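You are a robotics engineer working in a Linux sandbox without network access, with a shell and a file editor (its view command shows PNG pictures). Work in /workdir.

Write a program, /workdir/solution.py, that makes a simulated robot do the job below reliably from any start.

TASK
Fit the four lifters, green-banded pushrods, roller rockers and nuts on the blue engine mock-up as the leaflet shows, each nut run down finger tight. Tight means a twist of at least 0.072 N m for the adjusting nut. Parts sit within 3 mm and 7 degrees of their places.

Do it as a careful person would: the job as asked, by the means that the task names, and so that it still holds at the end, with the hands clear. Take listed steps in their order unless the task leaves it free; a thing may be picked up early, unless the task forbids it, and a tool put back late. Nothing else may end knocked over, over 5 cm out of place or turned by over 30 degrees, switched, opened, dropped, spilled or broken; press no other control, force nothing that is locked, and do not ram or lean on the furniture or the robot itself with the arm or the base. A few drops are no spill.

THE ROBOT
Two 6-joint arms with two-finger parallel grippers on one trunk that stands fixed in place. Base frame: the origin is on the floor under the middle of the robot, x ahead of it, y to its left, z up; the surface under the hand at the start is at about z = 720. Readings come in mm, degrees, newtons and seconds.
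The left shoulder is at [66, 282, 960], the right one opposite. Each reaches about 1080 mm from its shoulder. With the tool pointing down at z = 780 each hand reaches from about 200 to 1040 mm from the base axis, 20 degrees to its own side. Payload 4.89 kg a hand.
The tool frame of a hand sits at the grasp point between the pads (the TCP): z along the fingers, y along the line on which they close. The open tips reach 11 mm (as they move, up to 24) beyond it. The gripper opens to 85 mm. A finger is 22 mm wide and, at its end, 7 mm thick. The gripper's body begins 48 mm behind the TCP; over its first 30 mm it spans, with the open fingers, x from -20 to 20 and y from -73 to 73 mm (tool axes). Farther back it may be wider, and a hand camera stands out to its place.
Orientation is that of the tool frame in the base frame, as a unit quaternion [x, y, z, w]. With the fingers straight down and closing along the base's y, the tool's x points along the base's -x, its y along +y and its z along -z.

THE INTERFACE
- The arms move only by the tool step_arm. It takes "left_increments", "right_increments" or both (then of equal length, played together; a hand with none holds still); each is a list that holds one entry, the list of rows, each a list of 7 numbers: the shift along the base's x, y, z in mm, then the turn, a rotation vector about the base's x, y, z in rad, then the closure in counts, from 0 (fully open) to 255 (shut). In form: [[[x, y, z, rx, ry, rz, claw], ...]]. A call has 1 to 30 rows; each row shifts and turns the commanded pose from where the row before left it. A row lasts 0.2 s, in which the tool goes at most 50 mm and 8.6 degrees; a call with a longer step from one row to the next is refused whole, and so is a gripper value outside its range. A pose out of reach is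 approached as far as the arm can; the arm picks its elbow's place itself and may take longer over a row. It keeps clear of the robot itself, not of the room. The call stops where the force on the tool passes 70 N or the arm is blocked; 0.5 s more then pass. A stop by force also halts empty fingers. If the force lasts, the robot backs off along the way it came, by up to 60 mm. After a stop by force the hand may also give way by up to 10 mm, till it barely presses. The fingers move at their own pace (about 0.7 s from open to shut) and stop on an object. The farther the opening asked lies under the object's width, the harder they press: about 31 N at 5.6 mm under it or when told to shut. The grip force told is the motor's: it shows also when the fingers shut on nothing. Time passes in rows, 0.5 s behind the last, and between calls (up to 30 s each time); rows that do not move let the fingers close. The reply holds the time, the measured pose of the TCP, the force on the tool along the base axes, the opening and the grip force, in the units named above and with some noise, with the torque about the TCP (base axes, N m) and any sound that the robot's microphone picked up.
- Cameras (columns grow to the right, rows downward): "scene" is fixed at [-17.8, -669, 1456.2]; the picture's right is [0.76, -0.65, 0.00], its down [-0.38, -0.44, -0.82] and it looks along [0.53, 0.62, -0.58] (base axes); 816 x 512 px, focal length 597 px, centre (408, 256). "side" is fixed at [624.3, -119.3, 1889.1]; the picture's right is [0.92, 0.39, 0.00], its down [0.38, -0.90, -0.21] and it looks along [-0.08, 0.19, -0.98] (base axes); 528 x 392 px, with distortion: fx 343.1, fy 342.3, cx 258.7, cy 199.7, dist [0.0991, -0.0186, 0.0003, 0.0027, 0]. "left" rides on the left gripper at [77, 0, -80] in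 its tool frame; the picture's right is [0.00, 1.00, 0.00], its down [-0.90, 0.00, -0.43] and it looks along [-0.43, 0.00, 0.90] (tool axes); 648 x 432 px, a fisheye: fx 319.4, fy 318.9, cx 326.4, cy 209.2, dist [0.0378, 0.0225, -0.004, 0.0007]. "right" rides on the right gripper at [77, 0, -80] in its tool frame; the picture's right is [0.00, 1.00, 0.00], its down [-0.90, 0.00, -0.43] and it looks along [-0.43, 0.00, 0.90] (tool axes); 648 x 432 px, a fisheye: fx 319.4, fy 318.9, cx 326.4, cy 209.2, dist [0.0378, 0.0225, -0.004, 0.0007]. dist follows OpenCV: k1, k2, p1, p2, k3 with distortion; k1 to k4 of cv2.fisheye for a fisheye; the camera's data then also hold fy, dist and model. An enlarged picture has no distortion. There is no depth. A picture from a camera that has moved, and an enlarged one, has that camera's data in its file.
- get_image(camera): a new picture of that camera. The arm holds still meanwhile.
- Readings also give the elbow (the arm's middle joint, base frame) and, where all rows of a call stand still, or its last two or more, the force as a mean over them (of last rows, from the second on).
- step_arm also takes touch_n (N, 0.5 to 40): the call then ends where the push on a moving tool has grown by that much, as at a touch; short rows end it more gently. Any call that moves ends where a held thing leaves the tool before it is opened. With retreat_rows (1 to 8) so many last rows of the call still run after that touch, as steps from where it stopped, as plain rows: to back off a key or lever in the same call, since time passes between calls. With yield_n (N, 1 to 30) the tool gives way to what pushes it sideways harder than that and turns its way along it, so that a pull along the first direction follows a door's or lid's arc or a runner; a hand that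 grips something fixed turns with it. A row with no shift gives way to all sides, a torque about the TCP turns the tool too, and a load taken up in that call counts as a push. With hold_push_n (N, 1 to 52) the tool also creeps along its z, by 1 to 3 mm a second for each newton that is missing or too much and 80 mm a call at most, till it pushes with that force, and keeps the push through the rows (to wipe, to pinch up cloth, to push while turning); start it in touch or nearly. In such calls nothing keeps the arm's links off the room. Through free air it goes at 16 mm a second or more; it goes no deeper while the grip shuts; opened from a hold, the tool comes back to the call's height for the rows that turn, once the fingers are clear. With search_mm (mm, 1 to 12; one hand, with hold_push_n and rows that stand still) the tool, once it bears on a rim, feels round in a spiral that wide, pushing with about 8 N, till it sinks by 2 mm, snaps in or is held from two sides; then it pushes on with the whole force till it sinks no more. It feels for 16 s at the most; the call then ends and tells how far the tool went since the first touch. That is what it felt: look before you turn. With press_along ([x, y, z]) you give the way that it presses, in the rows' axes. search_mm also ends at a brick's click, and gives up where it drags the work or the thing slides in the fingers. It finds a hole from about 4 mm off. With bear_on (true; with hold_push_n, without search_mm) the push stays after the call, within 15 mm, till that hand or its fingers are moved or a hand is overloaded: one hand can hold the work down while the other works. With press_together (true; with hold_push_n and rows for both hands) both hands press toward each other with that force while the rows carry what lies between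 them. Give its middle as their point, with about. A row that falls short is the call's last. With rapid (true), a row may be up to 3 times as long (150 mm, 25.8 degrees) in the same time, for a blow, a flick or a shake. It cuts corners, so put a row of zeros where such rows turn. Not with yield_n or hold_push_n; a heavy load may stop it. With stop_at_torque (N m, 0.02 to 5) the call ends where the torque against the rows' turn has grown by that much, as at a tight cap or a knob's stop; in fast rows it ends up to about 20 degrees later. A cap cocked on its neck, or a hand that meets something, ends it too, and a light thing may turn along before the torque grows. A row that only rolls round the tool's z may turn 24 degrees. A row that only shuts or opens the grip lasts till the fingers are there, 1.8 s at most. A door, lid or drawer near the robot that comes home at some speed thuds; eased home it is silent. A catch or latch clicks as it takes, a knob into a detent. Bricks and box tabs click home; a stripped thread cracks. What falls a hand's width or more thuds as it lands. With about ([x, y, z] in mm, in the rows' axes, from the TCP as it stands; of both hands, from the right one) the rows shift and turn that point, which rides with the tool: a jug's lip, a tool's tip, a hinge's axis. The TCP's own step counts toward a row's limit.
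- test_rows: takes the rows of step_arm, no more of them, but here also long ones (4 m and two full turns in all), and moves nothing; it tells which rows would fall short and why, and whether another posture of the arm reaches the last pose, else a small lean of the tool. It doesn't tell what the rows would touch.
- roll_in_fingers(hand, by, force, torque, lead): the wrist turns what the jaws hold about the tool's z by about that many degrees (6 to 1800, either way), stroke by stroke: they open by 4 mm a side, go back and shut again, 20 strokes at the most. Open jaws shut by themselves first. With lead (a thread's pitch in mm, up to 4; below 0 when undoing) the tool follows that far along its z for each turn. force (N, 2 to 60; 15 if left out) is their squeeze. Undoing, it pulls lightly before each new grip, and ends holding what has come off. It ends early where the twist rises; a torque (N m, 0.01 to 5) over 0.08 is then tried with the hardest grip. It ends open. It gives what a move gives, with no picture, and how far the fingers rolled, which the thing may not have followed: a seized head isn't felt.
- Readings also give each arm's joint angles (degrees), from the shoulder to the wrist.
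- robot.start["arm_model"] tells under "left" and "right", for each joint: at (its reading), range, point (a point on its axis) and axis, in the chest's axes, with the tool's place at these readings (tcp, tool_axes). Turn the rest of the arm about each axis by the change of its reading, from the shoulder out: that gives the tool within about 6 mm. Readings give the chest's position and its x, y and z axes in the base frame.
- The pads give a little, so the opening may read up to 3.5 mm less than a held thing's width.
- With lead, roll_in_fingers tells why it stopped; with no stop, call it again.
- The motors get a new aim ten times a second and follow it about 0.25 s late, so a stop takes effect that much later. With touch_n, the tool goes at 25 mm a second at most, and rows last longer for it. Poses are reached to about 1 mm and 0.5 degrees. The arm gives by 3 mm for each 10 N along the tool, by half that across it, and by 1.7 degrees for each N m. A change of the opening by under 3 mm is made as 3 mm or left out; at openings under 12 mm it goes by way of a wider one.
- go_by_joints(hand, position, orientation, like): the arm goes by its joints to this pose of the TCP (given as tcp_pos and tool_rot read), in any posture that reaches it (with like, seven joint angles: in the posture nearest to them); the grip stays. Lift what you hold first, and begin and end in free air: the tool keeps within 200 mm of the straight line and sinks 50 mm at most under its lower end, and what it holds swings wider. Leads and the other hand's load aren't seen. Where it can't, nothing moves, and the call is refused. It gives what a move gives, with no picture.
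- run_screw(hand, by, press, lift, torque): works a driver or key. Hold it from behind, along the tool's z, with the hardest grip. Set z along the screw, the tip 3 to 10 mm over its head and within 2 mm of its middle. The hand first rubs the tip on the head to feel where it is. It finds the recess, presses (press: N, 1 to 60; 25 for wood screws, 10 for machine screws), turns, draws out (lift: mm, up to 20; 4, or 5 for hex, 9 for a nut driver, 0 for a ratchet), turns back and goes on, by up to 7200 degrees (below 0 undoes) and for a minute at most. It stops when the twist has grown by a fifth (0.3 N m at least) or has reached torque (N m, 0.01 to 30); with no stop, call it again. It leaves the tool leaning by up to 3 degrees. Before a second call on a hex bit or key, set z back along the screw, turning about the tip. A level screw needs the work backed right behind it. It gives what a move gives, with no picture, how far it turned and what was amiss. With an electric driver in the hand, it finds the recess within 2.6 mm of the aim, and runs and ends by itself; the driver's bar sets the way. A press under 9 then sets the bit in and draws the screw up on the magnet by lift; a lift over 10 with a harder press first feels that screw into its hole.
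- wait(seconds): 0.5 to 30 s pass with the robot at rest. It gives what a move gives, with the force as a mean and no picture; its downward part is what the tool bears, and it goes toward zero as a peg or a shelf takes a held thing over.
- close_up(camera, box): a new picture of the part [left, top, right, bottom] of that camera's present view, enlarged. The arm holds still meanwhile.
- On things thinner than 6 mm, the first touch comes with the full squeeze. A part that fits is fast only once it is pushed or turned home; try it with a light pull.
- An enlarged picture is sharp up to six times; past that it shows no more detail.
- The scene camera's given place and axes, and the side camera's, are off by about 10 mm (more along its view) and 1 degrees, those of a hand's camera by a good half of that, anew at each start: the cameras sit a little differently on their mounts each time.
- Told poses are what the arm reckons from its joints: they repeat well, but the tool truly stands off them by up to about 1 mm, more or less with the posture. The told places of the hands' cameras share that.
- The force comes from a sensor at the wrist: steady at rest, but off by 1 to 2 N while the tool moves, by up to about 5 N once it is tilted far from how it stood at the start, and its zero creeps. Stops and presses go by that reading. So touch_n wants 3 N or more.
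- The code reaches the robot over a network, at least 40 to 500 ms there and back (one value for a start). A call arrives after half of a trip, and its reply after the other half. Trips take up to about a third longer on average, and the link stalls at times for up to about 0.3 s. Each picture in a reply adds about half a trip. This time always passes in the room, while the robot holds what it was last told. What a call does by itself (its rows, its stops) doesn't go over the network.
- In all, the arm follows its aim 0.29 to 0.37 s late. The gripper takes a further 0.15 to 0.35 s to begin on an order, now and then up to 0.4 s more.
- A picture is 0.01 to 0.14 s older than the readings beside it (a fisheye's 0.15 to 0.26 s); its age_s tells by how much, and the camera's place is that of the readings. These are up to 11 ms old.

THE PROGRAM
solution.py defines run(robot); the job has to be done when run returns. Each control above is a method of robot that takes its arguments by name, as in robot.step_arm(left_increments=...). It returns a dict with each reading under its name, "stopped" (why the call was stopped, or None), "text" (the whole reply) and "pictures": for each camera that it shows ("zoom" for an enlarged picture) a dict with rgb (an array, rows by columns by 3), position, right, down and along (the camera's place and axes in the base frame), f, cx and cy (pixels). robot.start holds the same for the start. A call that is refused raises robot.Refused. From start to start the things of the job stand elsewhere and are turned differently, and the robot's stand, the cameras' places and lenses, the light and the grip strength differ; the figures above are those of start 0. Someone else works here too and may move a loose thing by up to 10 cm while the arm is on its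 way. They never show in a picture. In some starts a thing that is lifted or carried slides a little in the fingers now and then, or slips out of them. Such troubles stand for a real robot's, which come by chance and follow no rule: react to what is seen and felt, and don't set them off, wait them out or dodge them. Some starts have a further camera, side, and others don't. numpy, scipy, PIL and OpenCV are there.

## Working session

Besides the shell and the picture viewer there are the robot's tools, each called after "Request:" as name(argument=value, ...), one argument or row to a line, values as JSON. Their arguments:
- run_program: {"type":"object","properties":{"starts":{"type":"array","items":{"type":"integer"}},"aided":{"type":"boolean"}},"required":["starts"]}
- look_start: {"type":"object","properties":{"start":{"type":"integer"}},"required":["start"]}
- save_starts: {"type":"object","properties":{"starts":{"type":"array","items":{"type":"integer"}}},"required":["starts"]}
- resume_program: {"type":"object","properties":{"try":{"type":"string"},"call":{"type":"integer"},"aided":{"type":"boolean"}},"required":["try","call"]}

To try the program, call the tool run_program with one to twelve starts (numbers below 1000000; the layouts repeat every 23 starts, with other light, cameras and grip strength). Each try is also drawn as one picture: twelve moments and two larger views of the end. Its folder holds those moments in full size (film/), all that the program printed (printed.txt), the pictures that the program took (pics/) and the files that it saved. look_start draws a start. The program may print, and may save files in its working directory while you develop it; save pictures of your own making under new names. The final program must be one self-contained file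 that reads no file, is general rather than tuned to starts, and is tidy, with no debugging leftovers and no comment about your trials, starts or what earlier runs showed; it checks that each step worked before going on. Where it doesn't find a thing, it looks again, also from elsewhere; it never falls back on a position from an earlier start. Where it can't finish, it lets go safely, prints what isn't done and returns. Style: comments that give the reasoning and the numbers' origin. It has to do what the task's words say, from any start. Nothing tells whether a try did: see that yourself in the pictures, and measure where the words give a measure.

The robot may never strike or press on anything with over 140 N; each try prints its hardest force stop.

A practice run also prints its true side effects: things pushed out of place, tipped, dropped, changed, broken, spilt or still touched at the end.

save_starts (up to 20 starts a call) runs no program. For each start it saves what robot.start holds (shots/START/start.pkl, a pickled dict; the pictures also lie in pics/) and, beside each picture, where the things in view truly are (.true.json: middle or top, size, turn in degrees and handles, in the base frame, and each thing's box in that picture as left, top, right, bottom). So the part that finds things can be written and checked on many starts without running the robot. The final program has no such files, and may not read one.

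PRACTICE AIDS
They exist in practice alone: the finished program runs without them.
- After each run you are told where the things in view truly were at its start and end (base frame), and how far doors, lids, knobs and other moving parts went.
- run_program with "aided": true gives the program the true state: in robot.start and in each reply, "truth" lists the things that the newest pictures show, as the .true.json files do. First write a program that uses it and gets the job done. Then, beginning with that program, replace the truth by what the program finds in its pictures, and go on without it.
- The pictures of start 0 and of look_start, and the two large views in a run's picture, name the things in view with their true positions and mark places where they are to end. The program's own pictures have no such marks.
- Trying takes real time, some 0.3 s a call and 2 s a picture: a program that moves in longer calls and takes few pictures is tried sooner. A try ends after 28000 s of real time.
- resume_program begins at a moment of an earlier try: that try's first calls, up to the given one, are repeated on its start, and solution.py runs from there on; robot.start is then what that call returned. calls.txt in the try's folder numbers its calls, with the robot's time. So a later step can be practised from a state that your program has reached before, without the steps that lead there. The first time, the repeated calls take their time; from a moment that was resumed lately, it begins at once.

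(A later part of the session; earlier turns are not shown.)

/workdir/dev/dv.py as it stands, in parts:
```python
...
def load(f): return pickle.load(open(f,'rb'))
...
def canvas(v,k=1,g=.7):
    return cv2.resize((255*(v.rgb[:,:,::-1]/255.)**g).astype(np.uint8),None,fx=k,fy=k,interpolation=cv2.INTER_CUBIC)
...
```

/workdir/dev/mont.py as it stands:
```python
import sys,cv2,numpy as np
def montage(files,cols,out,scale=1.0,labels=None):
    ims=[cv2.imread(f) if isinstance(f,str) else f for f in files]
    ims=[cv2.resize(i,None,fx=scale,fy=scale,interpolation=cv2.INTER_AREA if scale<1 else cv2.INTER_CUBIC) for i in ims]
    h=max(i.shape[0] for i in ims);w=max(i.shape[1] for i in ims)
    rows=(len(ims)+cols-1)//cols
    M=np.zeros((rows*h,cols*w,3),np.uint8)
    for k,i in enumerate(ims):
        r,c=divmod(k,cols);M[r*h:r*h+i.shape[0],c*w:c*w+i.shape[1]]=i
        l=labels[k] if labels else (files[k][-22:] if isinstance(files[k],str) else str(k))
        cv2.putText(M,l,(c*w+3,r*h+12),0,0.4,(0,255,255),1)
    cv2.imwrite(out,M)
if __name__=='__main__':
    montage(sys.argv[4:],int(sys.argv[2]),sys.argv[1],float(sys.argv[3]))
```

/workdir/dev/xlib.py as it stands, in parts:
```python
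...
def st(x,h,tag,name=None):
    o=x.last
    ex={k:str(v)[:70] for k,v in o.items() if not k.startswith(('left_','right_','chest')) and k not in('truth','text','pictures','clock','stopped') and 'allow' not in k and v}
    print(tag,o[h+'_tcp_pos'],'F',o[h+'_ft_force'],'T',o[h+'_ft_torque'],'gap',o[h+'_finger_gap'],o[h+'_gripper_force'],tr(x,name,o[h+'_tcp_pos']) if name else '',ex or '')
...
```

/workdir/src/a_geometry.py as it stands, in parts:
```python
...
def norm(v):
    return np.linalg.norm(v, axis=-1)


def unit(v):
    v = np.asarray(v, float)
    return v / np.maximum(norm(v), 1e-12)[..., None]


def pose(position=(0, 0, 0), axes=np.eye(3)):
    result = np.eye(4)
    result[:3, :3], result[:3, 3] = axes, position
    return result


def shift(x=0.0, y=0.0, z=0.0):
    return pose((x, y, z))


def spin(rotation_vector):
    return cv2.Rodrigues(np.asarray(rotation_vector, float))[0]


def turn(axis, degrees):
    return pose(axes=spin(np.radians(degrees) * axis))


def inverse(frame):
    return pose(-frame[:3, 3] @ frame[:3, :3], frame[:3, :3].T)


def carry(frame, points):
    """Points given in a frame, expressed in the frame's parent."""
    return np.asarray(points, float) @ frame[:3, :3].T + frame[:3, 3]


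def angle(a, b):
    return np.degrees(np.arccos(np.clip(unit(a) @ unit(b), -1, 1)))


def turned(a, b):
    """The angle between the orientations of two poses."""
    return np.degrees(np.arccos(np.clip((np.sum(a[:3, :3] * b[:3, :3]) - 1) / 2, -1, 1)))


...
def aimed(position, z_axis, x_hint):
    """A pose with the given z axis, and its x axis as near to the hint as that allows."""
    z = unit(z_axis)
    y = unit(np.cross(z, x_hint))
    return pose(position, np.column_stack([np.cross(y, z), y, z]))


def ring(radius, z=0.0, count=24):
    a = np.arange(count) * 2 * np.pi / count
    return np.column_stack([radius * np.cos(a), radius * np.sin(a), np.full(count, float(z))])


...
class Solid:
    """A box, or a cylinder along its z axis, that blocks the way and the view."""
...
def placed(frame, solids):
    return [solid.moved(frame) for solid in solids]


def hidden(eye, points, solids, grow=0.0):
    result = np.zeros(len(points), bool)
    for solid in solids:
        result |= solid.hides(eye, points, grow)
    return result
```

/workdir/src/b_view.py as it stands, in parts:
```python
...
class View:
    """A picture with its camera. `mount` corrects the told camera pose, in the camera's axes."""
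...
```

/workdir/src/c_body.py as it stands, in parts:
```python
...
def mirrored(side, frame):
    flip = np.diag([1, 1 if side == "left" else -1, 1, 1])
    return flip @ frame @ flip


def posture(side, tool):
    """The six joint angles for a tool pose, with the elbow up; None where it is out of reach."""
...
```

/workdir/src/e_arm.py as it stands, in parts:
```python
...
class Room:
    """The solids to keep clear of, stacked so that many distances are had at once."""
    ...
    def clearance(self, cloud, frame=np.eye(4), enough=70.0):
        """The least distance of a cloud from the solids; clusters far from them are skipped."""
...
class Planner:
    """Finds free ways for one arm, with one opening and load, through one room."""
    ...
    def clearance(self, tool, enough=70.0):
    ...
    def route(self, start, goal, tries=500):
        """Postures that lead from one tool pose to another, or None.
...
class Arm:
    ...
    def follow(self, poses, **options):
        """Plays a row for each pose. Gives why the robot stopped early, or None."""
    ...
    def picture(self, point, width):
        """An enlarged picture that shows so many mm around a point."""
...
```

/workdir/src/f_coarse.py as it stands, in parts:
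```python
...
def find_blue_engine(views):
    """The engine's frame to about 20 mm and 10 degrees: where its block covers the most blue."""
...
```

View /workdir/tmp/m2.png

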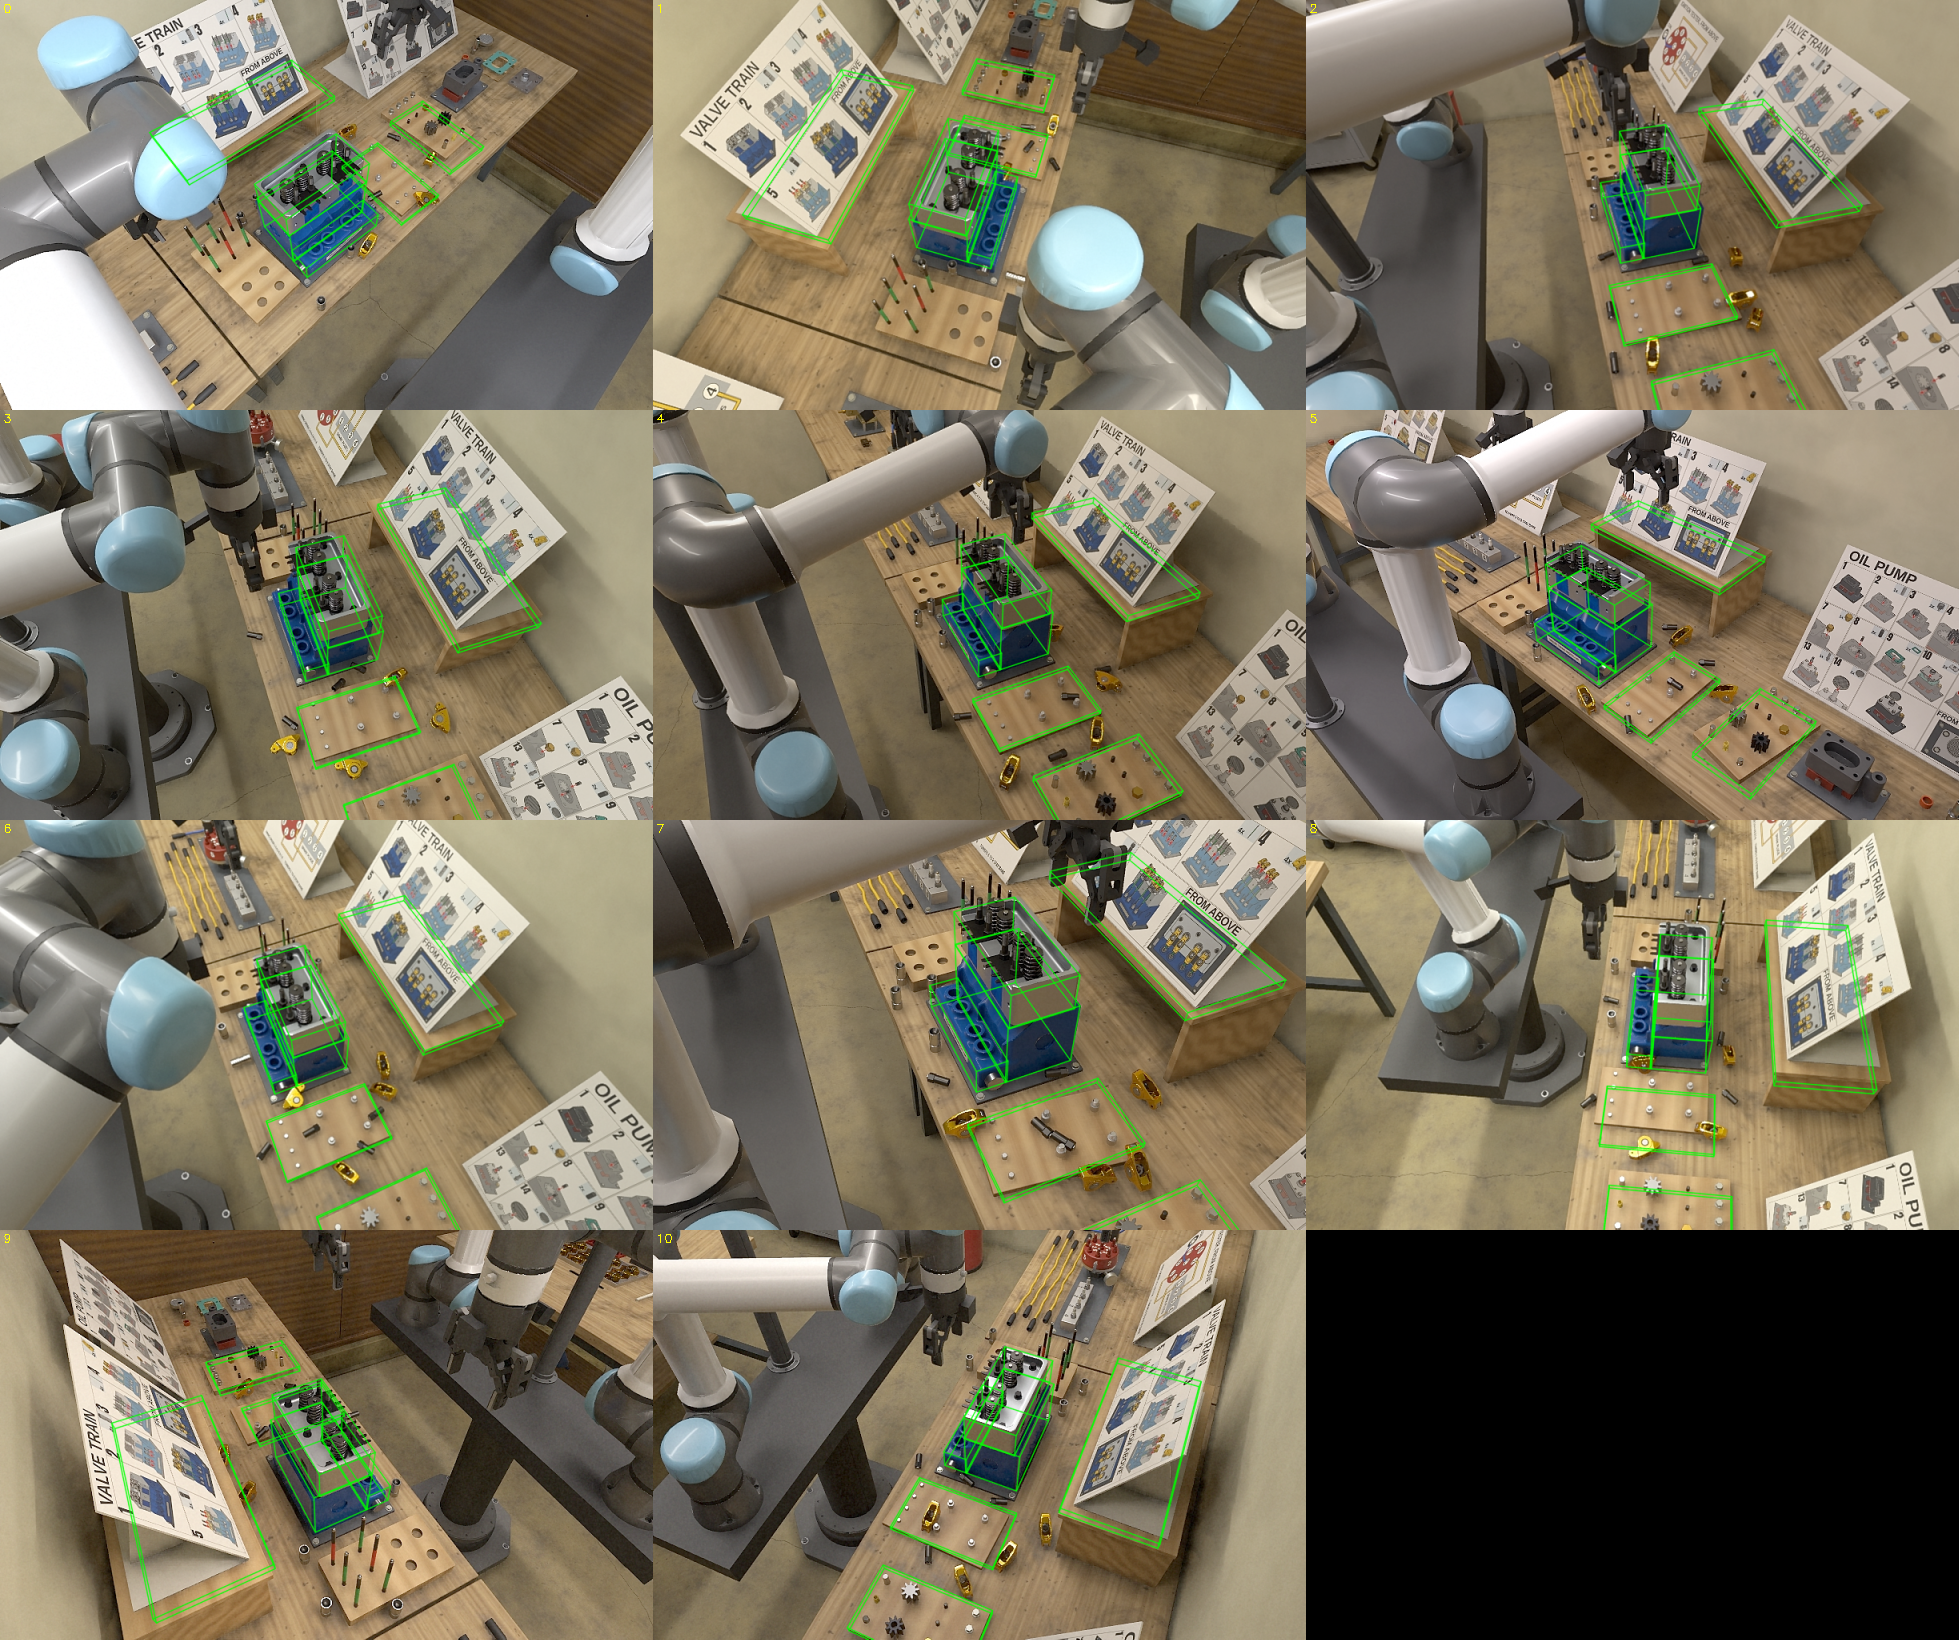

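```bash
cd /workdir; cat > dev/e8.py <<'E'

import pickle,time
def calibrate(views):
    sift, features = cv2.SIFT_create(2000, contrastThreshold=0.012), []
    for view in views:
        points, descriptors = sift.detectAndCompute(cv2.cvtColor(view.rgb, cv2.COLOR_RGB2GRAY), None)
        features.append((view.sights([point.pt for point in points]), descriptors))
    pairs, sights = [], []
    for (i, a), (j, b) in itertools.combinations(enumerate(features), 2):
        if norm((views[i].told - views[j].told)[:3, 3]) > 40:
            for best, second in cv2.BFMatcher().knnMatch(a[1], b[1], k=2):
                if best.distance < 0.72 * second.distance:
                    pairs.append((i, j))
                    sights.append((a[0][best.queryIdx], b[0][best.trainIdx]))
    pairs, sights = np.array(pairs), np.array(sights)
    def misses(x):
        frames = (np.array([view.told for view in views]) @ pose(x[:3], spin(np.radians(x[3:]))))[pairs]
        rays = np.einsum("nkij,nkj->nki", frames[..., :3, :3], sights)
        return np.sum(unit(np.cross(rays[:, 0], rays[:, 1])) * (frames[:, 1] - frames[:, 0])[:, :3, 3], 1)
    x = np.zeros(6)
    for scale in (3, 1, 0.4):
        x = least_squares(misses, x, loss="cauchy", f_scale=scale).x
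    print(x.round(2),len(pairs),np.median(abs(misses(x))))
    return pose(x[:3], spin(np.radians(x[3:])))

DIRECTIONS = np.vstack([Z] + [unit(ring(np.tan(np.radians(lean)), 1, 12)) for lean in (12, 24, 36, 48)])

class Job:
    def __init__(self, robot):
        self.robot=robot
        self.arms=[Arm(robot,s) for s in('left','right')]
        self.engine,_=find_blue_engine([View(p) for p in robot.start['pictures'].values()])
        self.saved=[]
    def solids(self): return placed(self.engine,ENGINE+FURNITURE+[BENCH])+TRUNK
    def planner(self,arm):
        other,=[a for a in self.arms if a is not arm]
        return Planner(arm.side,Room(self.solids()+other.solids()),arm.gap)
    def park(self,arm):
        goal=mirrored(arm.side,shift(380,500,1200)@DOWN)
        if norm((goal-arm.tool)[:3,3])>10:
            p=self.planner(arm);arm.go(p,p.route(arm.aim,goal))
    def view_from(self,arm,point,eye,roll=None,leeway=20,blockers=()):
        other,=[a for a in self.arms if a is not arm]
        now=posture(arm.side,arm.aim);options=[]
        for d in [unit(eye-point),*DIRECTIONS]:
            off=angle(d,eye-point);e=point+d*norm(eye-point)
            if off>leeway or hidden(e,point+ring(25,0,6),blockers).any(): continue
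            for r in range(-180,180,30):
                tool=aimed(e,-d,(self.engine@turn(Z,r))[:3,1])@turn(X,-8)@inverse(HAND_CAMERA@arm.mount)
                q=posture(arm.side,tool)
                if q is not None: options.append((3*off+(0.3*norm(q-now) if roll is None else .5*abs(r-roll)),tool))
        if not options: return False
        self.park(other);p=self.planner(arm)
        for _,tool in sorted(options,key=lambda o:o[0]):
            if p.clearance(tool)>25:
                way=p.route(arm.aim,tool)
                if way:
                    arm.go(p,way);self.err.append(np.r_[(arm.tool-tool)[:3,3],turned(arm.tool,tool)]);return True
        return False
    def snap(self,arm,point,width,tag):
        v=arm.picture(point,width);self.saved.append((tag,arm.side,v,point));return v

def run(robot):
    j=Job(robot);E=j.engine;j.err=[];truth=robot.start['truth'];t0=time.process_time()
    todo=[]
    for s,arm in zip((1,-1,0),j.arms+j.arms[:1]):
        both=[((-70,s*270,0),330),((130,s*270,0),330)]
        if s: todo=[((-90,s*270,420),0,both),((30,s*430,400),-60*s,both),((170,s*280,420),60*s,both),((165,s*70,500),90*s,[((170,0,0),340),((30,0,240),280)]),((-150,s*70,450),0,[((-100,0,0),340),((20,0,240),280)])]+todo
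        left=[]
        for eye,roll,shots in todo:
            e=carry(E,eye);P=carry(E,[p for p,w in shots]);mid=e+unit(unit(P-e).mean(0))*400
            if j.view_from(arm,mid,e,roll,10):
                for (p,w),q in zip(shots,P): j.snap(arm,q,w,'engine' if p[2] else 'survey')
            else: left.append((eye,roll,shots));print('cannot',arm.side,eye)
        todo=left
    print('survey',max(a.reply['clock'] for a in j.arms),time.process_time()-t0)
    for arm in j.arms:
        V=[v for t,s,v,p in j.saved if s==arm.side]
        if len(V)>3: arm.mount=calibrate(V)
    truth=j.arms[1].reply['truth']
    parts=[t for t in truth if 'rod' not in t['name']]
    parts.sort(key=lambda t:('lifter' in t['name'],t['centre'][1]))
    for n,t in enumerate(parts):
        p=np.array(t['centre'])
        for k,d in enumerate([Z,(.45,.45,1),(-.45,-.45,1)]):
            for arm in (j.arms if 'lifter' in t['name'] else j.arms[::-1]):
                if j.view_from(arm,p,p+unit(d)*(230 if k else 280),None,30,placed(E,ENGINE[1:5])) or j.view_from(arm,p,p+unit(d)*400,None,30,placed(E,ENGINE[1:5])):
                    j.snap(arm,p,120 if 'rocker' in t['name'] else 90,f'part{n}');break
            else: print('no view',t['name'],k,carry(inverse(E),p).round())
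    arm=j.arms[0];log=[]
    for d in [0,0,.3,.3,.3,-.3,-.3,-.3,-.3,1,0]:
        arm.follow([shift(0,d,0)@arm.aim]);log.append((arm.tool-arm.aim)[:3,3].round(1).tolist())
    print(log);print(np.abs(j.err).mean(0).round(2),np.abs(j.err).max(0).round(2),time.process_time()-t0)
    pickle.dump(dict(E=E,truth=truth,parts=parts,end=arm.reply['truth'],err=j.err,mounts={a.side:a.mount for a in j.arms},views=[(t,s,dict(v.__dict__,fingers=[f.__dict__ for f in v.fingers]),p) for t,s,v,p in j.saved]),open('data.pkl','wb'))
E
cat > dev/fake.py <<'E'
exec(open('/workdir/dev/dv.py').read())
class Fake:
    Refused=KeyError
    def __init__(s,n):
        s.start=load(f'shots/{n}/start.pkl');s.st=dict(s.start);s.st['stopped']=None;s.n=0
        T={}
        for f in glob.glob(f'shots/{n}/pics/*.true.json'):
            d=json.load(open(f))
            for t in [v for v in d.values() if isinstance(v,list)][0]: T[str(t['centre'])]=t
        s.start['truth']=s.st['truth']=list(T.values());s.z=load('runs/005_start0/r_sz00.pkl')
    def step_arm(s,**k):
        s.st=dict(s.st);s.n+=1
        for h in('left','right'):
            for r in k.get(h+'_increments',[[]])[0]:
                assert norm(r[:3])<=50 and np.degrees(norm(r[3:6]))<=8.6,r
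                s.st[h+'_tcp_pos']=np.add(s.st[h+'_tcp_pos'],r[:3]);R=Rotation.from_rotvec(r[3:6])*Rotation.from_quat(s.st[h+'_tool_rot']);s.st[h+'_tool_rot']=R.as_quat()
                s.st[h+'_joint angles']=np.insert(posture(h,pose(s.st[h+'_tcp_pos'],R.as_matrix())),2,0);s.st['clock']+=.2
        s.st['clock']+=.8
        return s.st
    def close_up(s,**k): return {'pictures':{'zoom':s.z}}
if __name__=='__main__':
    exec(open(sys.argv[1]).read());calibrate=lambda v:np.eye(4);pickle.dump=lambda *a:0
    for n in sys.argv[2:]:
        r=Fake(int(n));print('--',n);run(r);print(r.st['clock'],r.n)
E
time python dev/fake.py dev/e8.py 0 9 13 18 20; rm -f data.pkl
```

```text
-- 0
survey 42.200000000000045 0.67467126
[[0.0, 0.0, 0.0], [0.0, 0.0, 0.0], [0.0, 0.0, 0.0], [0.0, 0.0, 0.0], [0.0, 0.0, 0.0], [0.0, 0.0, 0.0], [0.0, 0.0, 0.0], [0.0, 0.0, 0.0], [0.0, 0.0, 0.0], [0.0, 0.0, 0.0], [0.0, 0.0, 0.0]]
[0. 0. 0. 0.] [0. 0. 0. 0.] 4.615080129
207.99999999999798 63
-- 9
cannot right (30, -430, 400)
cannot right (170, -280, 420)
cannot right (165, -70, 500)
cannot left (30, -430, 400)
cannot left (170, -280, 420)
survey 49.40000000000011 0.8163525900000002
no view adjusting nut 1 [ 143. -301.    8.]
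[[0.0, 0.0, 0.0], [0.0, 0.0, 0.0], [0.0, 0.0, 0.0], [0.0, 0.0, 0.0], [0.0, 0.0, 0.0], [0.0, 0.0, 0.0], [0.0, 0.0, 0.0], [0.0, 0.0, 0.0], [0.0, 0.0, 0.0], [0.0, 0.0, 0.0], [0.0, 0.0, 0.0]]
[0. 0. 0. 0.] [0. 0. 0. 0.] 6.678907248
291.1999999999943 79
-- 13
cannot left (165, 70, 500)
survey 53.40000000000017 0.7690769189999997
no view roller rocker 0 [ -31. -149.   21.]
no view roller rocker 1 [ -31. -149.   21.]
no view roller rocker 2 [ -31. -149.   21.]
[[0.0, 0.0, 0.0], [0.0, 0.0, 0.0], [0.0, 0.0, 0.0], [0.0, 0.0, 0.0], [0.0, 0.0, 0.0], [0.0, 0.0, 0.0], [0.0, 0.0, 0.0], [0.0, 0.0, 0.0], [0.0, 0.0, 0.0], [0.0, 0.0, 0.0], [0.0, 0.0, 0.0]]
[0. 0. 0. 0.] [0. 0. 0. 0.] 3.7265328990000004
191.79999999999873 62
-- 18
survey 42.60000000000005 0.6719021200000022
[[0.0, 0.0, 0.0], [0.0, 0.0, 0.0], [0.0, 0.0, 0.0], [0.0, 0.0, 0.0], [0.0, 0.0, 0.0], [0.0, 0.0, 0.0], [0.0, 0.0, 0.0], [0.0, 0.0, 0.0], [0.0, 0.0, 0.0], [0.0, 0.0, 0.0], [0.0, 0.0, 0.0]]
[0. 0. 0. 0.] [0. 0. 0. 0.] 4.699907369000002
183.999999999999 62
-- 20
survey 42.00000000000004 0.625692609999998
[[0.0, 0.0, 0.0], [0.0, 0.0, 0.0], [0.0, 0.0, 0.0], [0.0, 0.0, 0.0], [0.0, 0.0, 0.0], [0.0, 0.0, 0.0], [0.0, 0.0, 0.0], [0.0, 0.0, 0.0], [0.0, 0.0, 0.0], [0.0, 0.0, 0.0], [0.0, 0.0, 0.0]]
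[0. 0. 0. 0.] [0. 0. 0. 0.] 4.639678988
203.79999999999816 63
real	0m29.567s
user	0m29.341s
sys	0m0.086s
```

```bash
cd /workdir; sed -i 's/roll,10)/roll,35)/; s/ring(25,0,6)/ring(12,5,6)/' dev/e8.py; python dev/fake.py dev/e8.py 9 13 | cut -c1-100; rm -f data.pkl; cat src/*.py dev/e8.py > solution.py
```

```text
-- 9
survey 55.60000000000017 1.11759963
no view adjusting nut 1 [ 143. -301.    8.]
[[0.0, 0.0, 0.0], [0.0, 0.0, 0.0], [0.0, 0.0, 0.0], [0.0, 0.0, 0.0], [0.0, 0.0, 0.0], [0.0, 0.0, 0.0
[0. 0. 0. 0.] [0. 0. 0. 0.] 7.0360733589999995
285.59999999999445 78
-- 13
survey 50.40000000000013 1.0765337390000003
[[0.0, 0.0, 0.0], [0.0, 0.0, 0.0], [0.0, 0.0, 0.0], [0.0, 0.0, 0.0], [0.0, 0.0, 0.0], [0.0, 0.0, 0.0
[0. 0. 0. 0.] [0. 0. 0. 0.] 4.163317387999999
186.39999999999898 63
```

Request:
run_program(
  starts=[9,13,18,20],
  aided=true,
)

```text
start 9: the program ran to its end; ended at 349 s after 135 calls; force stops 0; side effects: none; picture: runs/013_start9/film.png
truly, at the start (base frame, mm): solid lifter middle [659.0, 203.0, 750.0], turned 178.0 degrees; green-banded pushrod middle [519.0, 249.0, 809.0], turned -46.0 degrees; roller rocker middle [850.0, 173.0, 737.0], turned -63.0 degrees; solid lifter middle [647.0, -100.0, 731.0], turned -41.0 degrees; green-banded pushrod middle [586.0, 181.0, 809.0], turned -46.0 degrees; roller rocker middle [878.0, -214.0, 751.0], turned -46.0 degrees; solid lifter middle [617.0, 351.0, 745.0], turned 62.0 degrees; green-banded pushrod middle [566.0, 295.0, 809.0], turned -46.0 degrees; roller rocker middle [866.0, -47.0, 741.0], turned 136.0 degrees; solid lifter middle [693.0, 325.0, 745.0], turned 121.0 degrees; green-banded pushrod middle [599.0, 261.0, 809.0], turned -46.0 degrees; roller rocker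 middle [947.0, 13.0, 739.0], turned -86.0 degrees; adjusting nut middle [664.0, -132.0, 728.0], turned -71.0 degrees; adjusting nut middle [885.0, -126.0, 740.0], turned -169.0 degrees; adjusting nut middle [1027.0, -55.0, 728.0], turned -7.0 degrees; adjusting nut middle [757.0, -131.0, 736.0], turned 11.0 degrees
truly, at the end (base frame, mm): solid lifter middle [659.0, 203.0, 750.0], turned 178.0 degrees; green-banded pushrod middle [519.0, 249.0, 809.0], turned -46.0 degrees; roller rocker middle [850.0, 173.0, 737.0], turned -63.0 degrees; solid lifter middle [647.0, -100.0, 731.0], turned -41.0 degrees; green-banded pushrod middle [586.0, 181.0, 809.0], turned -46.0 degrees; roller rocker middle [878.0, -214.0, 751.0], turned -46.0 degrees; solid lifter middle [617.0, 351.0, 745.0], turned 62.0 degrees; green-banded pushrod middle [566.0, 295.0, 809.0], turned -46.0 degrees; roller rocker middle [866.0, -47.0, 741.0], turned 136.0 degrees; solid lifter middle [693.0, 325.0, 745.0], turned 121.0 degrees; green-banded pushrod middle [599.0, 261.0, 809.0], turned -46.0 degrees; roller rocker middle [947.0, 13.0, 739.0], turned -86.0 degrees; adjusting nut middle [664.0, -132.0, 728.0], turned -71.0 degrees; adjusting nut middle [885.0, -126.0, 740.0], turned -169.0 degrees; adjusting nut middle [1027.0, -55.0, 728.0], turned -7.0 degrees; adjusting nut middle [757.0, -131.0, 736.0], turned 11.0 degrees
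survey 69.2 1.5940715780000003
[-1.47  7.68  1.51  0.86 -0.2   0.41] 1095 32.618379270965164
[-5.18 -1.23 -1.74  0.02 -0.27 -0.09] 1330 3.576150718153224
no view adjusting nut 1 [ 143. -301.    8.]
[[-0.7, -1.0, -0.3], [-0.7, -1.0, -0.2], [-0.7, -1.3, -0.2], [-0.7, -1.6, -0.2], [-0.5, -0.8, -0.2], [-0.6, -0.8, -0.3], [-0.6, -0.5, -0.3], [-0.0, -1.0, -0.3], [-0.7, -1.4, -0.5], [-1.1, -1.1, -0.5], [-1.1, -1.1, -0.4]]
[0.42 0.44 0.36 0.2 ] [1.35 1.29 0.99 0.37] 13.241198345

start 13: the program ran to its end; ended at 222 s after 119 calls; force stops 0; side effects: none; picture: runs/013_start13/film.png
truly, at the start (base frame, mm): solid lifter middle [537.0, -317.0, 731.0], turned 90.0 degrees; green-banded pushrod middle [711.0, -124.0, 809.0], turned -90.0 degrees; roller rocker middle [645.0, -589.0, 741.0], turned -100.0 degrees; solid lifter middle [528.0, -111.0, 745.0], turned -149.0 degrees; green-banded pushrod middle [712.0, -220.0, 809.0], turned -89.0 degrees; roller rocker middle [731.0, -593.0, 739.0], turned 9.0 degrees; solid lifter middle [683.0, -286.0, 753.0], turned 102.0 degrees; green-banded pushrod middle [776.0, -123.0, 809.0], turned -89.0 degrees; roller rocker middle [558.0, -798.0, 739.0], turned -90.0 degrees; solid lifter middle [753.0, -272.0, 745.0], turned 117.0 degrees; green-banded pushrod middle [776.0, -171.0, 809.0], turned -90.0 degrees; roller rocker middle [824.0, -557.0, 739.0], turned 100.0 degrees; adjusting nut middle [524.0, -675.0, 728.0], turned 41.0 degrees; adjusting nut middle [694.0, -702.0, 740.0], turned 120.0 degrees; adjusting nut middle [627.0, -784.0, 728.0], turned -78.0 degrees; adjusting nut middle [606.0, -703.0, 740.0], turned 163.0 degrees
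truly, at the end (base frame, mm): solid lifter middle [537.0, -317.0, 731.0], turned 90.0 degrees; green-banded pushrod middle [711.0, -124.0, 809.0], turned -90.0 degrees; roller rocker middle [645.0, -589.0, 741.0], turned -100.0 degrees; solid lifter middle [528.0, -111.0, 745.0], turned -149.0 degrees; green-banded pushrod middle [712.0, -220.0, 809.0], turned -89.0 degrees; roller rocker middle [731.0, -593.0, 739.0], turned 9.0 degrees; solid lifter middle [683.0, -286.0, 753.0], turned 102.0 degrees; green-banded pushrod middle [776.0, -123.0, 809.0], turned -89.0 degrees; roller rocker middle [558.0, -798.0, 739.0], turned -90.0 degrees; solid lifter middle [753.0, -272.0, 745.0], turned 117.0 degrees; green-banded pushrod middle [776.0, -171.0, 809.0], turned -90.0 degrees; roller rocker middle [824.0, -557.0, 739.0], turned 100.0 degrees; adjusting nut middle [524.0, -675.0, 728.0], turned 41.0 degrees; adjusting nut middle [694.0, -702.0, 740.0], turned 120.0 degrees; adjusting nut middle [627.0, -784.0, 728.0], turned -78.0 degrees; adjusting nut middle [606.0, -703.0, 740.0], turned 163.0 degrees
survey 59.0 1.5545033300000002
[-4.700e-01  1.050e+00  1.108e+01  1.300e-01  6.900e-01  1.000e-02] 938 17.433338018783665
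[ 3.67  3.06 -4.14 -0.44  0.19 -0.33] 992 4.578396086910976
[[0.3, -1.6, -0.3], [0.3, -1.6, -0.3], [0.0, -0.9, -0.1], [0.0, -1.3, -0.1], [0.0, -1.6, -0.1], [0.0, -1.3, -0.1], [0.0, -0.9, -0.1], [0.1, -1.5, -0.4], [0.1, -1.2, -0.4], [0.0, -1.1, -0.1], [0.0, -1.1, -0.1]]
[0.36 0.37 0.3  0.24] [0.88 1.7  0.93 0.5 ] 8.792731287999999

start 18: the program ran to its end; ended at 223 s after 118 calls; force stops 0; side effects: none; picture: runs/013_start18/film.png
truly, at the start (base frame, mm): solid lifter middle [427.0, 261.0, 745.0], turned -40.0 degrees; green-banded pushrod middle [608.0, 450.0, 809.0], turned -92.0 degrees; roller rocker middle [737.0, -60.0, 739.0], turned -52.0 degrees; solid lifter middle [729.0, 414.0, 745.0], turned 4.0 degrees; green-banded pushrod middle [604.0, 354.0, 809.0], turned -92.0 degrees; roller rocker middle [532.0, 11.0, 738.0], turned -165.0 degrees; solid lifter middle [745.0, 369.0, 745.0], turned -47.0 degrees; green-banded pushrod middle [673.0, 447.0, 809.0], turned -92.0 degrees; roller rocker middle [767.0, 6.0, 739.0], turned 76.0 degrees; solid lifter middle [444.0, 167.0, 731.0], turned 91.0 degrees; green-banded pushrod middle [671.0, 400.0, 809.0], turned -92.0 degrees; roller rocker middle [571.0, -199.0, 739.0], turned -67.0 degrees; adjusting nut middle [692.0, -102.0, 740.0], turned -78.0 degrees; adjusting nut middle [422.0, -77.0, 728.0], turned -57.0 degrees; adjusting nut middle [538.0, -79.0, 740.0], turned 98.0 degrees; adjusting nut middle [634.0, -163.0, 740.0], turned -146.0 degrees
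truly, at the end (base frame, mm): solid lifter middle [427.0, 261.0, 745.0], turned -40.0 degrees; green-banded pushrod middle [608.0, 450.0, 809.0], turned -92.0 degrees; roller rocker middle [737.0, -60.0, 739.0], turned -52.0 degrees; solid lifter middle [729.0, 414.0, 745.0], turned 4.0 degrees; green-banded pushrod middle [604.0, 354.0, 809.0], turned -92.0 degrees; roller rocker middle [532.0, 11.0, 738.0], turned -165.0 degrees; solid lifter middle [745.0, 369.0, 745.0], turned -47.0 degrees; green-banded pushrod middle [673.0, 447.0, 809.0], turned -92.0 degrees; roller rocker middle [767.0, 6.0, 739.0], turned 76.0 degrees; solid lifter middle [444.0, 167.0, 731.0], turned 91.0 degrees; green-banded pushrod middle [671.0, 400.0, 809.0], turned -92.0 degrees; roller rocker middle [571.0, -199.0, 739.0], turned -67.0 degrees; adjusting nut middle [692.0, -102.0, 740.0], turned -78.0 degrees; adjusting nut middle [422.0, -77.0, 728.0], turned -57.0 degrees; adjusting nut middle [538.0, -79.0, 740.0], turned 98.0 degrees; adjusting nut middle [634.0, -163.0, 740.0], turned -146.0 degrees
survey 51.2 1.6083034809999999
[ -4.3   -0.13 -11.88  -0.88  -0.08  -0.47] 1121 35.98149876709631
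[  4.36   2.84 -12.09  -0.11   0.44  -0.06] 1139 68.5379443648776
[[0.4, -0.1, 0.0], [0.4, -0.1, 0.0], [0.4, -0.4, 0.0], [0.8, -0.0, 0.0], [0.8, -0.3, 0.0], [0.8, -0.0, 0.0], [0.8, 0.3, 0.0], [0.5, -0.3, 0.3], [0.5, -0.0, 0.3], [0.7, -0.1, 0.1], [0.7, -0.1, 0.1]]
[0.45 0.32 0.31 0.23] [1.23 1.2  0.77 0.53] 11.555286598

start 20: the program ran to its end; ended at 247 s after 119 calls; force stops 0; side effects: none; picture: runs/013_start20/film.png
truly, at the start (base frame, mm): solid lifter middle [380.0, -135.0, 745.0], turned 29.0 degrees; green-banded pushrod middle [593.0, 1.0, 809.0], turned -93.0 degrees; roller rocker middle [688.0, -391.0, 739.0], turned -83.0 degrees; solid lifter middle [391.0, -310.0, 745.0], turned 57.0 degrees; green-banded pushrod middle [588.0, -96.0, 809.0], turned -93.0 degrees; roller rocker middle [482.0, -435.0, 745.0], turned 18.0 degrees; solid lifter middle [573.0, 68.0, 745.0], turned -5.0 degrees; green-banded pushrod middle [658.0, -3.0, 809.0], turned -93.0 degrees; roller rocker middle [649.0, -593.0, 741.0], turned -13.0 degrees; solid lifter middle [678.0, -177.0, 745.0], turned 36.0 degrees; green-banded pushrod middle [655.0, -50.0, 809.0], turned -93.0 degrees; roller rocker middle [501.0, -642.0, 733.0], turned 12.0 degrees; adjusting nut middle [361.0, -536.0, 728.0], turned 138.0 degrees; adjusting nut middle [380.0, -237.0, 728.0], turned -103.0 degrees; adjusting nut middle [671.0, -335.0, 728.0], turned 172.0 degrees; adjusting nut middle [692.0, -496.0, 728.0], turned -132.0 degrees
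truly, at the end (base frame, mm): solid lifter middle [380.0, -135.0, 745.0], turned 29.0 degrees; green-banded pushrod middle [593.0, 1.0, 809.0], turned -93.0 degrees; roller rocker middle [688.0, -391.0, 739.0], turned -83.0 degrees; solid lifter middle [391.0, -310.0, 745.0], turned 57.0 degrees; green-banded pushrod middle [588.0, -96.0, 809.0], turned -93.0 degrees; roller rocker middle [482.0, -435.0, 745.0], turned 18.0 degrees; solid lifter middle [573.0, 68.0, 745.0], turned -5.0 degrees; green-banded pushrod middle [658.0, -3.0, 809.0], turned -93.0 degrees; roller rocker middle [649.0, -593.0, 741.0], turned -13.0 degrees; solid lifter middle [678.0, -177.0, 745.0], turned 36.0 degrees; green-banded pushrod middle [655.0, -50.0, 809.0], turned -93.0 degrees; roller rocker middle [501.0, -642.0, 733.0], turned 12.0 degrees; adjusting nut middle [361.0, -536.0, 728.0], turned 138.0 degrees; adjusting nut middle [380.0, -237.0, 728.0], turned -103.0 degrees; adjusting nut middle [671.0, -335.0, 728.0], turned 172.0 degrees; adjusting nut middle [692.0, -496.0, 728.0], turned -132.0 degrees
survey 53.5 1.5773582709999998
[-2.29 -2.13 -2.34 -0.5  -0.02  0.12] 1194 74.05673536663679
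[ 2.75 -1.73  2.58 -0.18  0.37 -0.69] 1137 3.024543315013098
[[-1.0, 0.2, 0.1], [-1.0, 0.2, 0.1], [-1.0, -0.1, 0.1], [-1.4, 0.6, -0.0], [-1.3, 0.3, -0.0], [-1.3, 0.6, -0.0], [-0.9, -0.3, -0.0], [-1.0, 0.0, -0.1], [-1.0, 0.3, -0.0], [-1.3, 0.5, -0.0], [-1.2, 0.5, -0.0]]
[0.59 0.27 0.62 0.26] [1.41 1.04 1.76 0.41] 10.36064449
```

```bash
cd /workdir; cat >> dev/dv.py <<'E'
def mkview(d):
    v=View.__new__(View);v.__dict__.update(d);v.fingers=[Solid(**f) for f in d['fingers']];v.cache={};return v
def data(n):
    f=sorted(glob.glob(f'runs/*_start{n}/data.pkl'))[0];D=load(f)
    D['views']=[(t,s,mkview(v),p) for t,s,v,p in D['views']]
    if os.path.exists(f'tmp/cal{n}.pkl'): D.update(load(f'tmp/cal{n}.pkl'))
    for t,s,v,p in D['views']: v.frame=v.told@D['mounts'][s]
    return D
def sel(D,tags=('survey','engine'),side=None): return [v for t,s,v,p in D['views'] if t in tags and side in(None,s)]
E
cat > tmp/t.py <<'E'
exec(open('dev/dv.py').read())
D=data(18)
montage([canvas(v) for v in sel(D)],5,'tmp/m.png',.6)
E
python tmp/t.py; du -sh runs/013_start18; df -h . | tail -1
```

```text
107M	runs/013_start18
/dev/vda        252G  2.4G   79G   3% /
```

View /workdir/tmp/m.png

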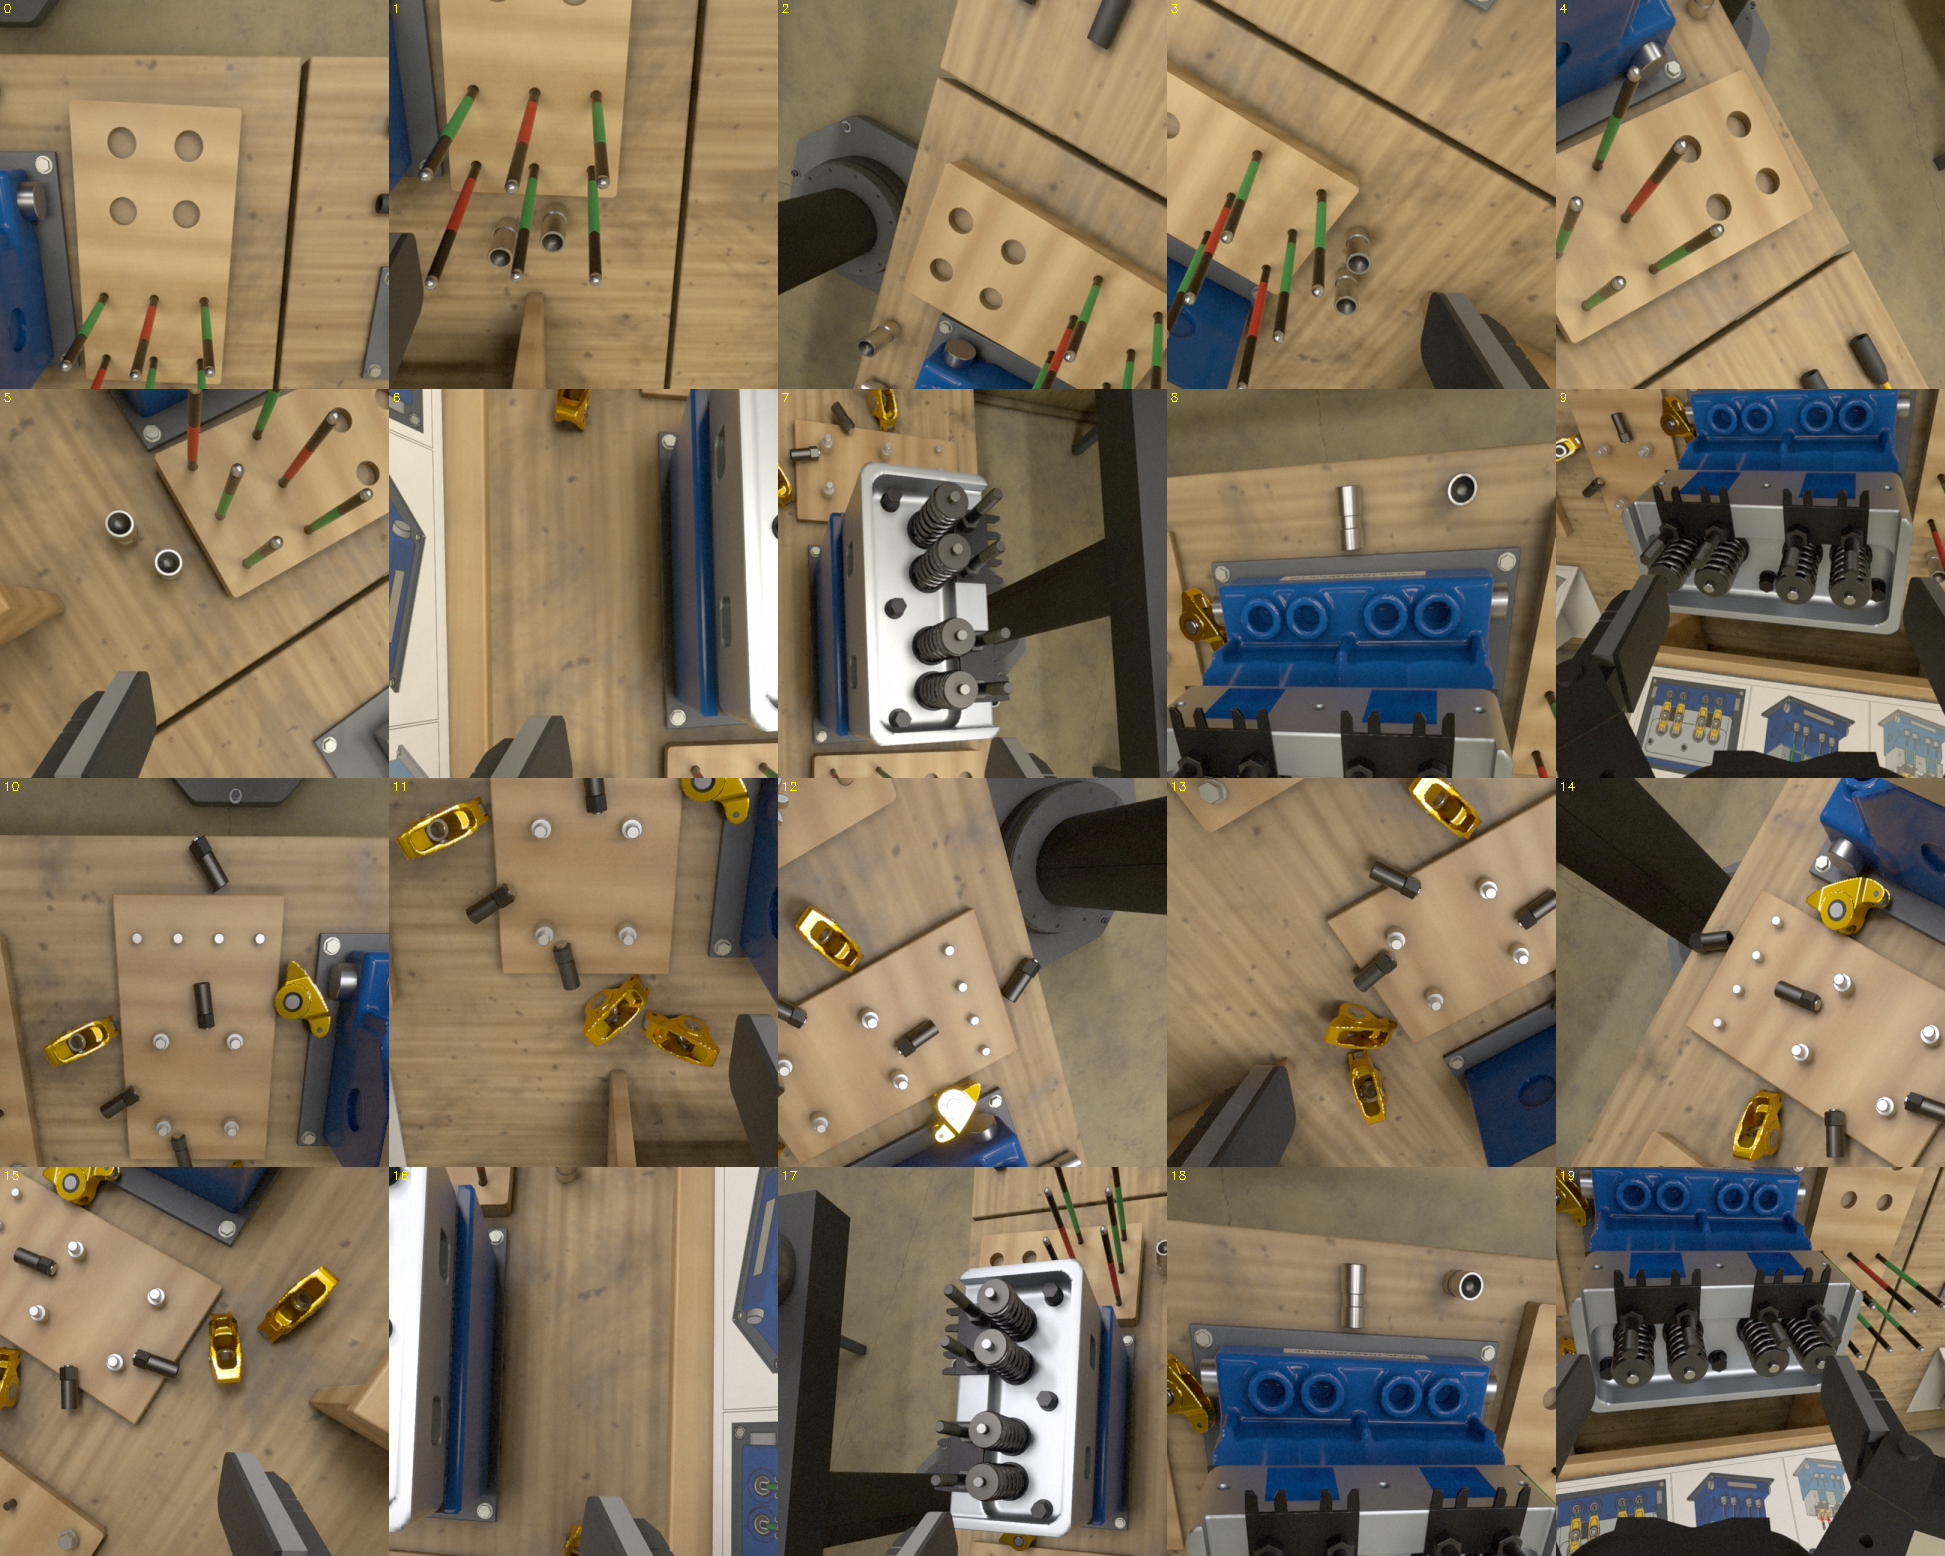

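```bash
cd /workdir; sed -i 's/print(log);//; s/    print(x.round(2),len(pairs).*//' dev/e8.py; cat src/*.py dev/e8.py > solution.py
```

```text
(no output)
```

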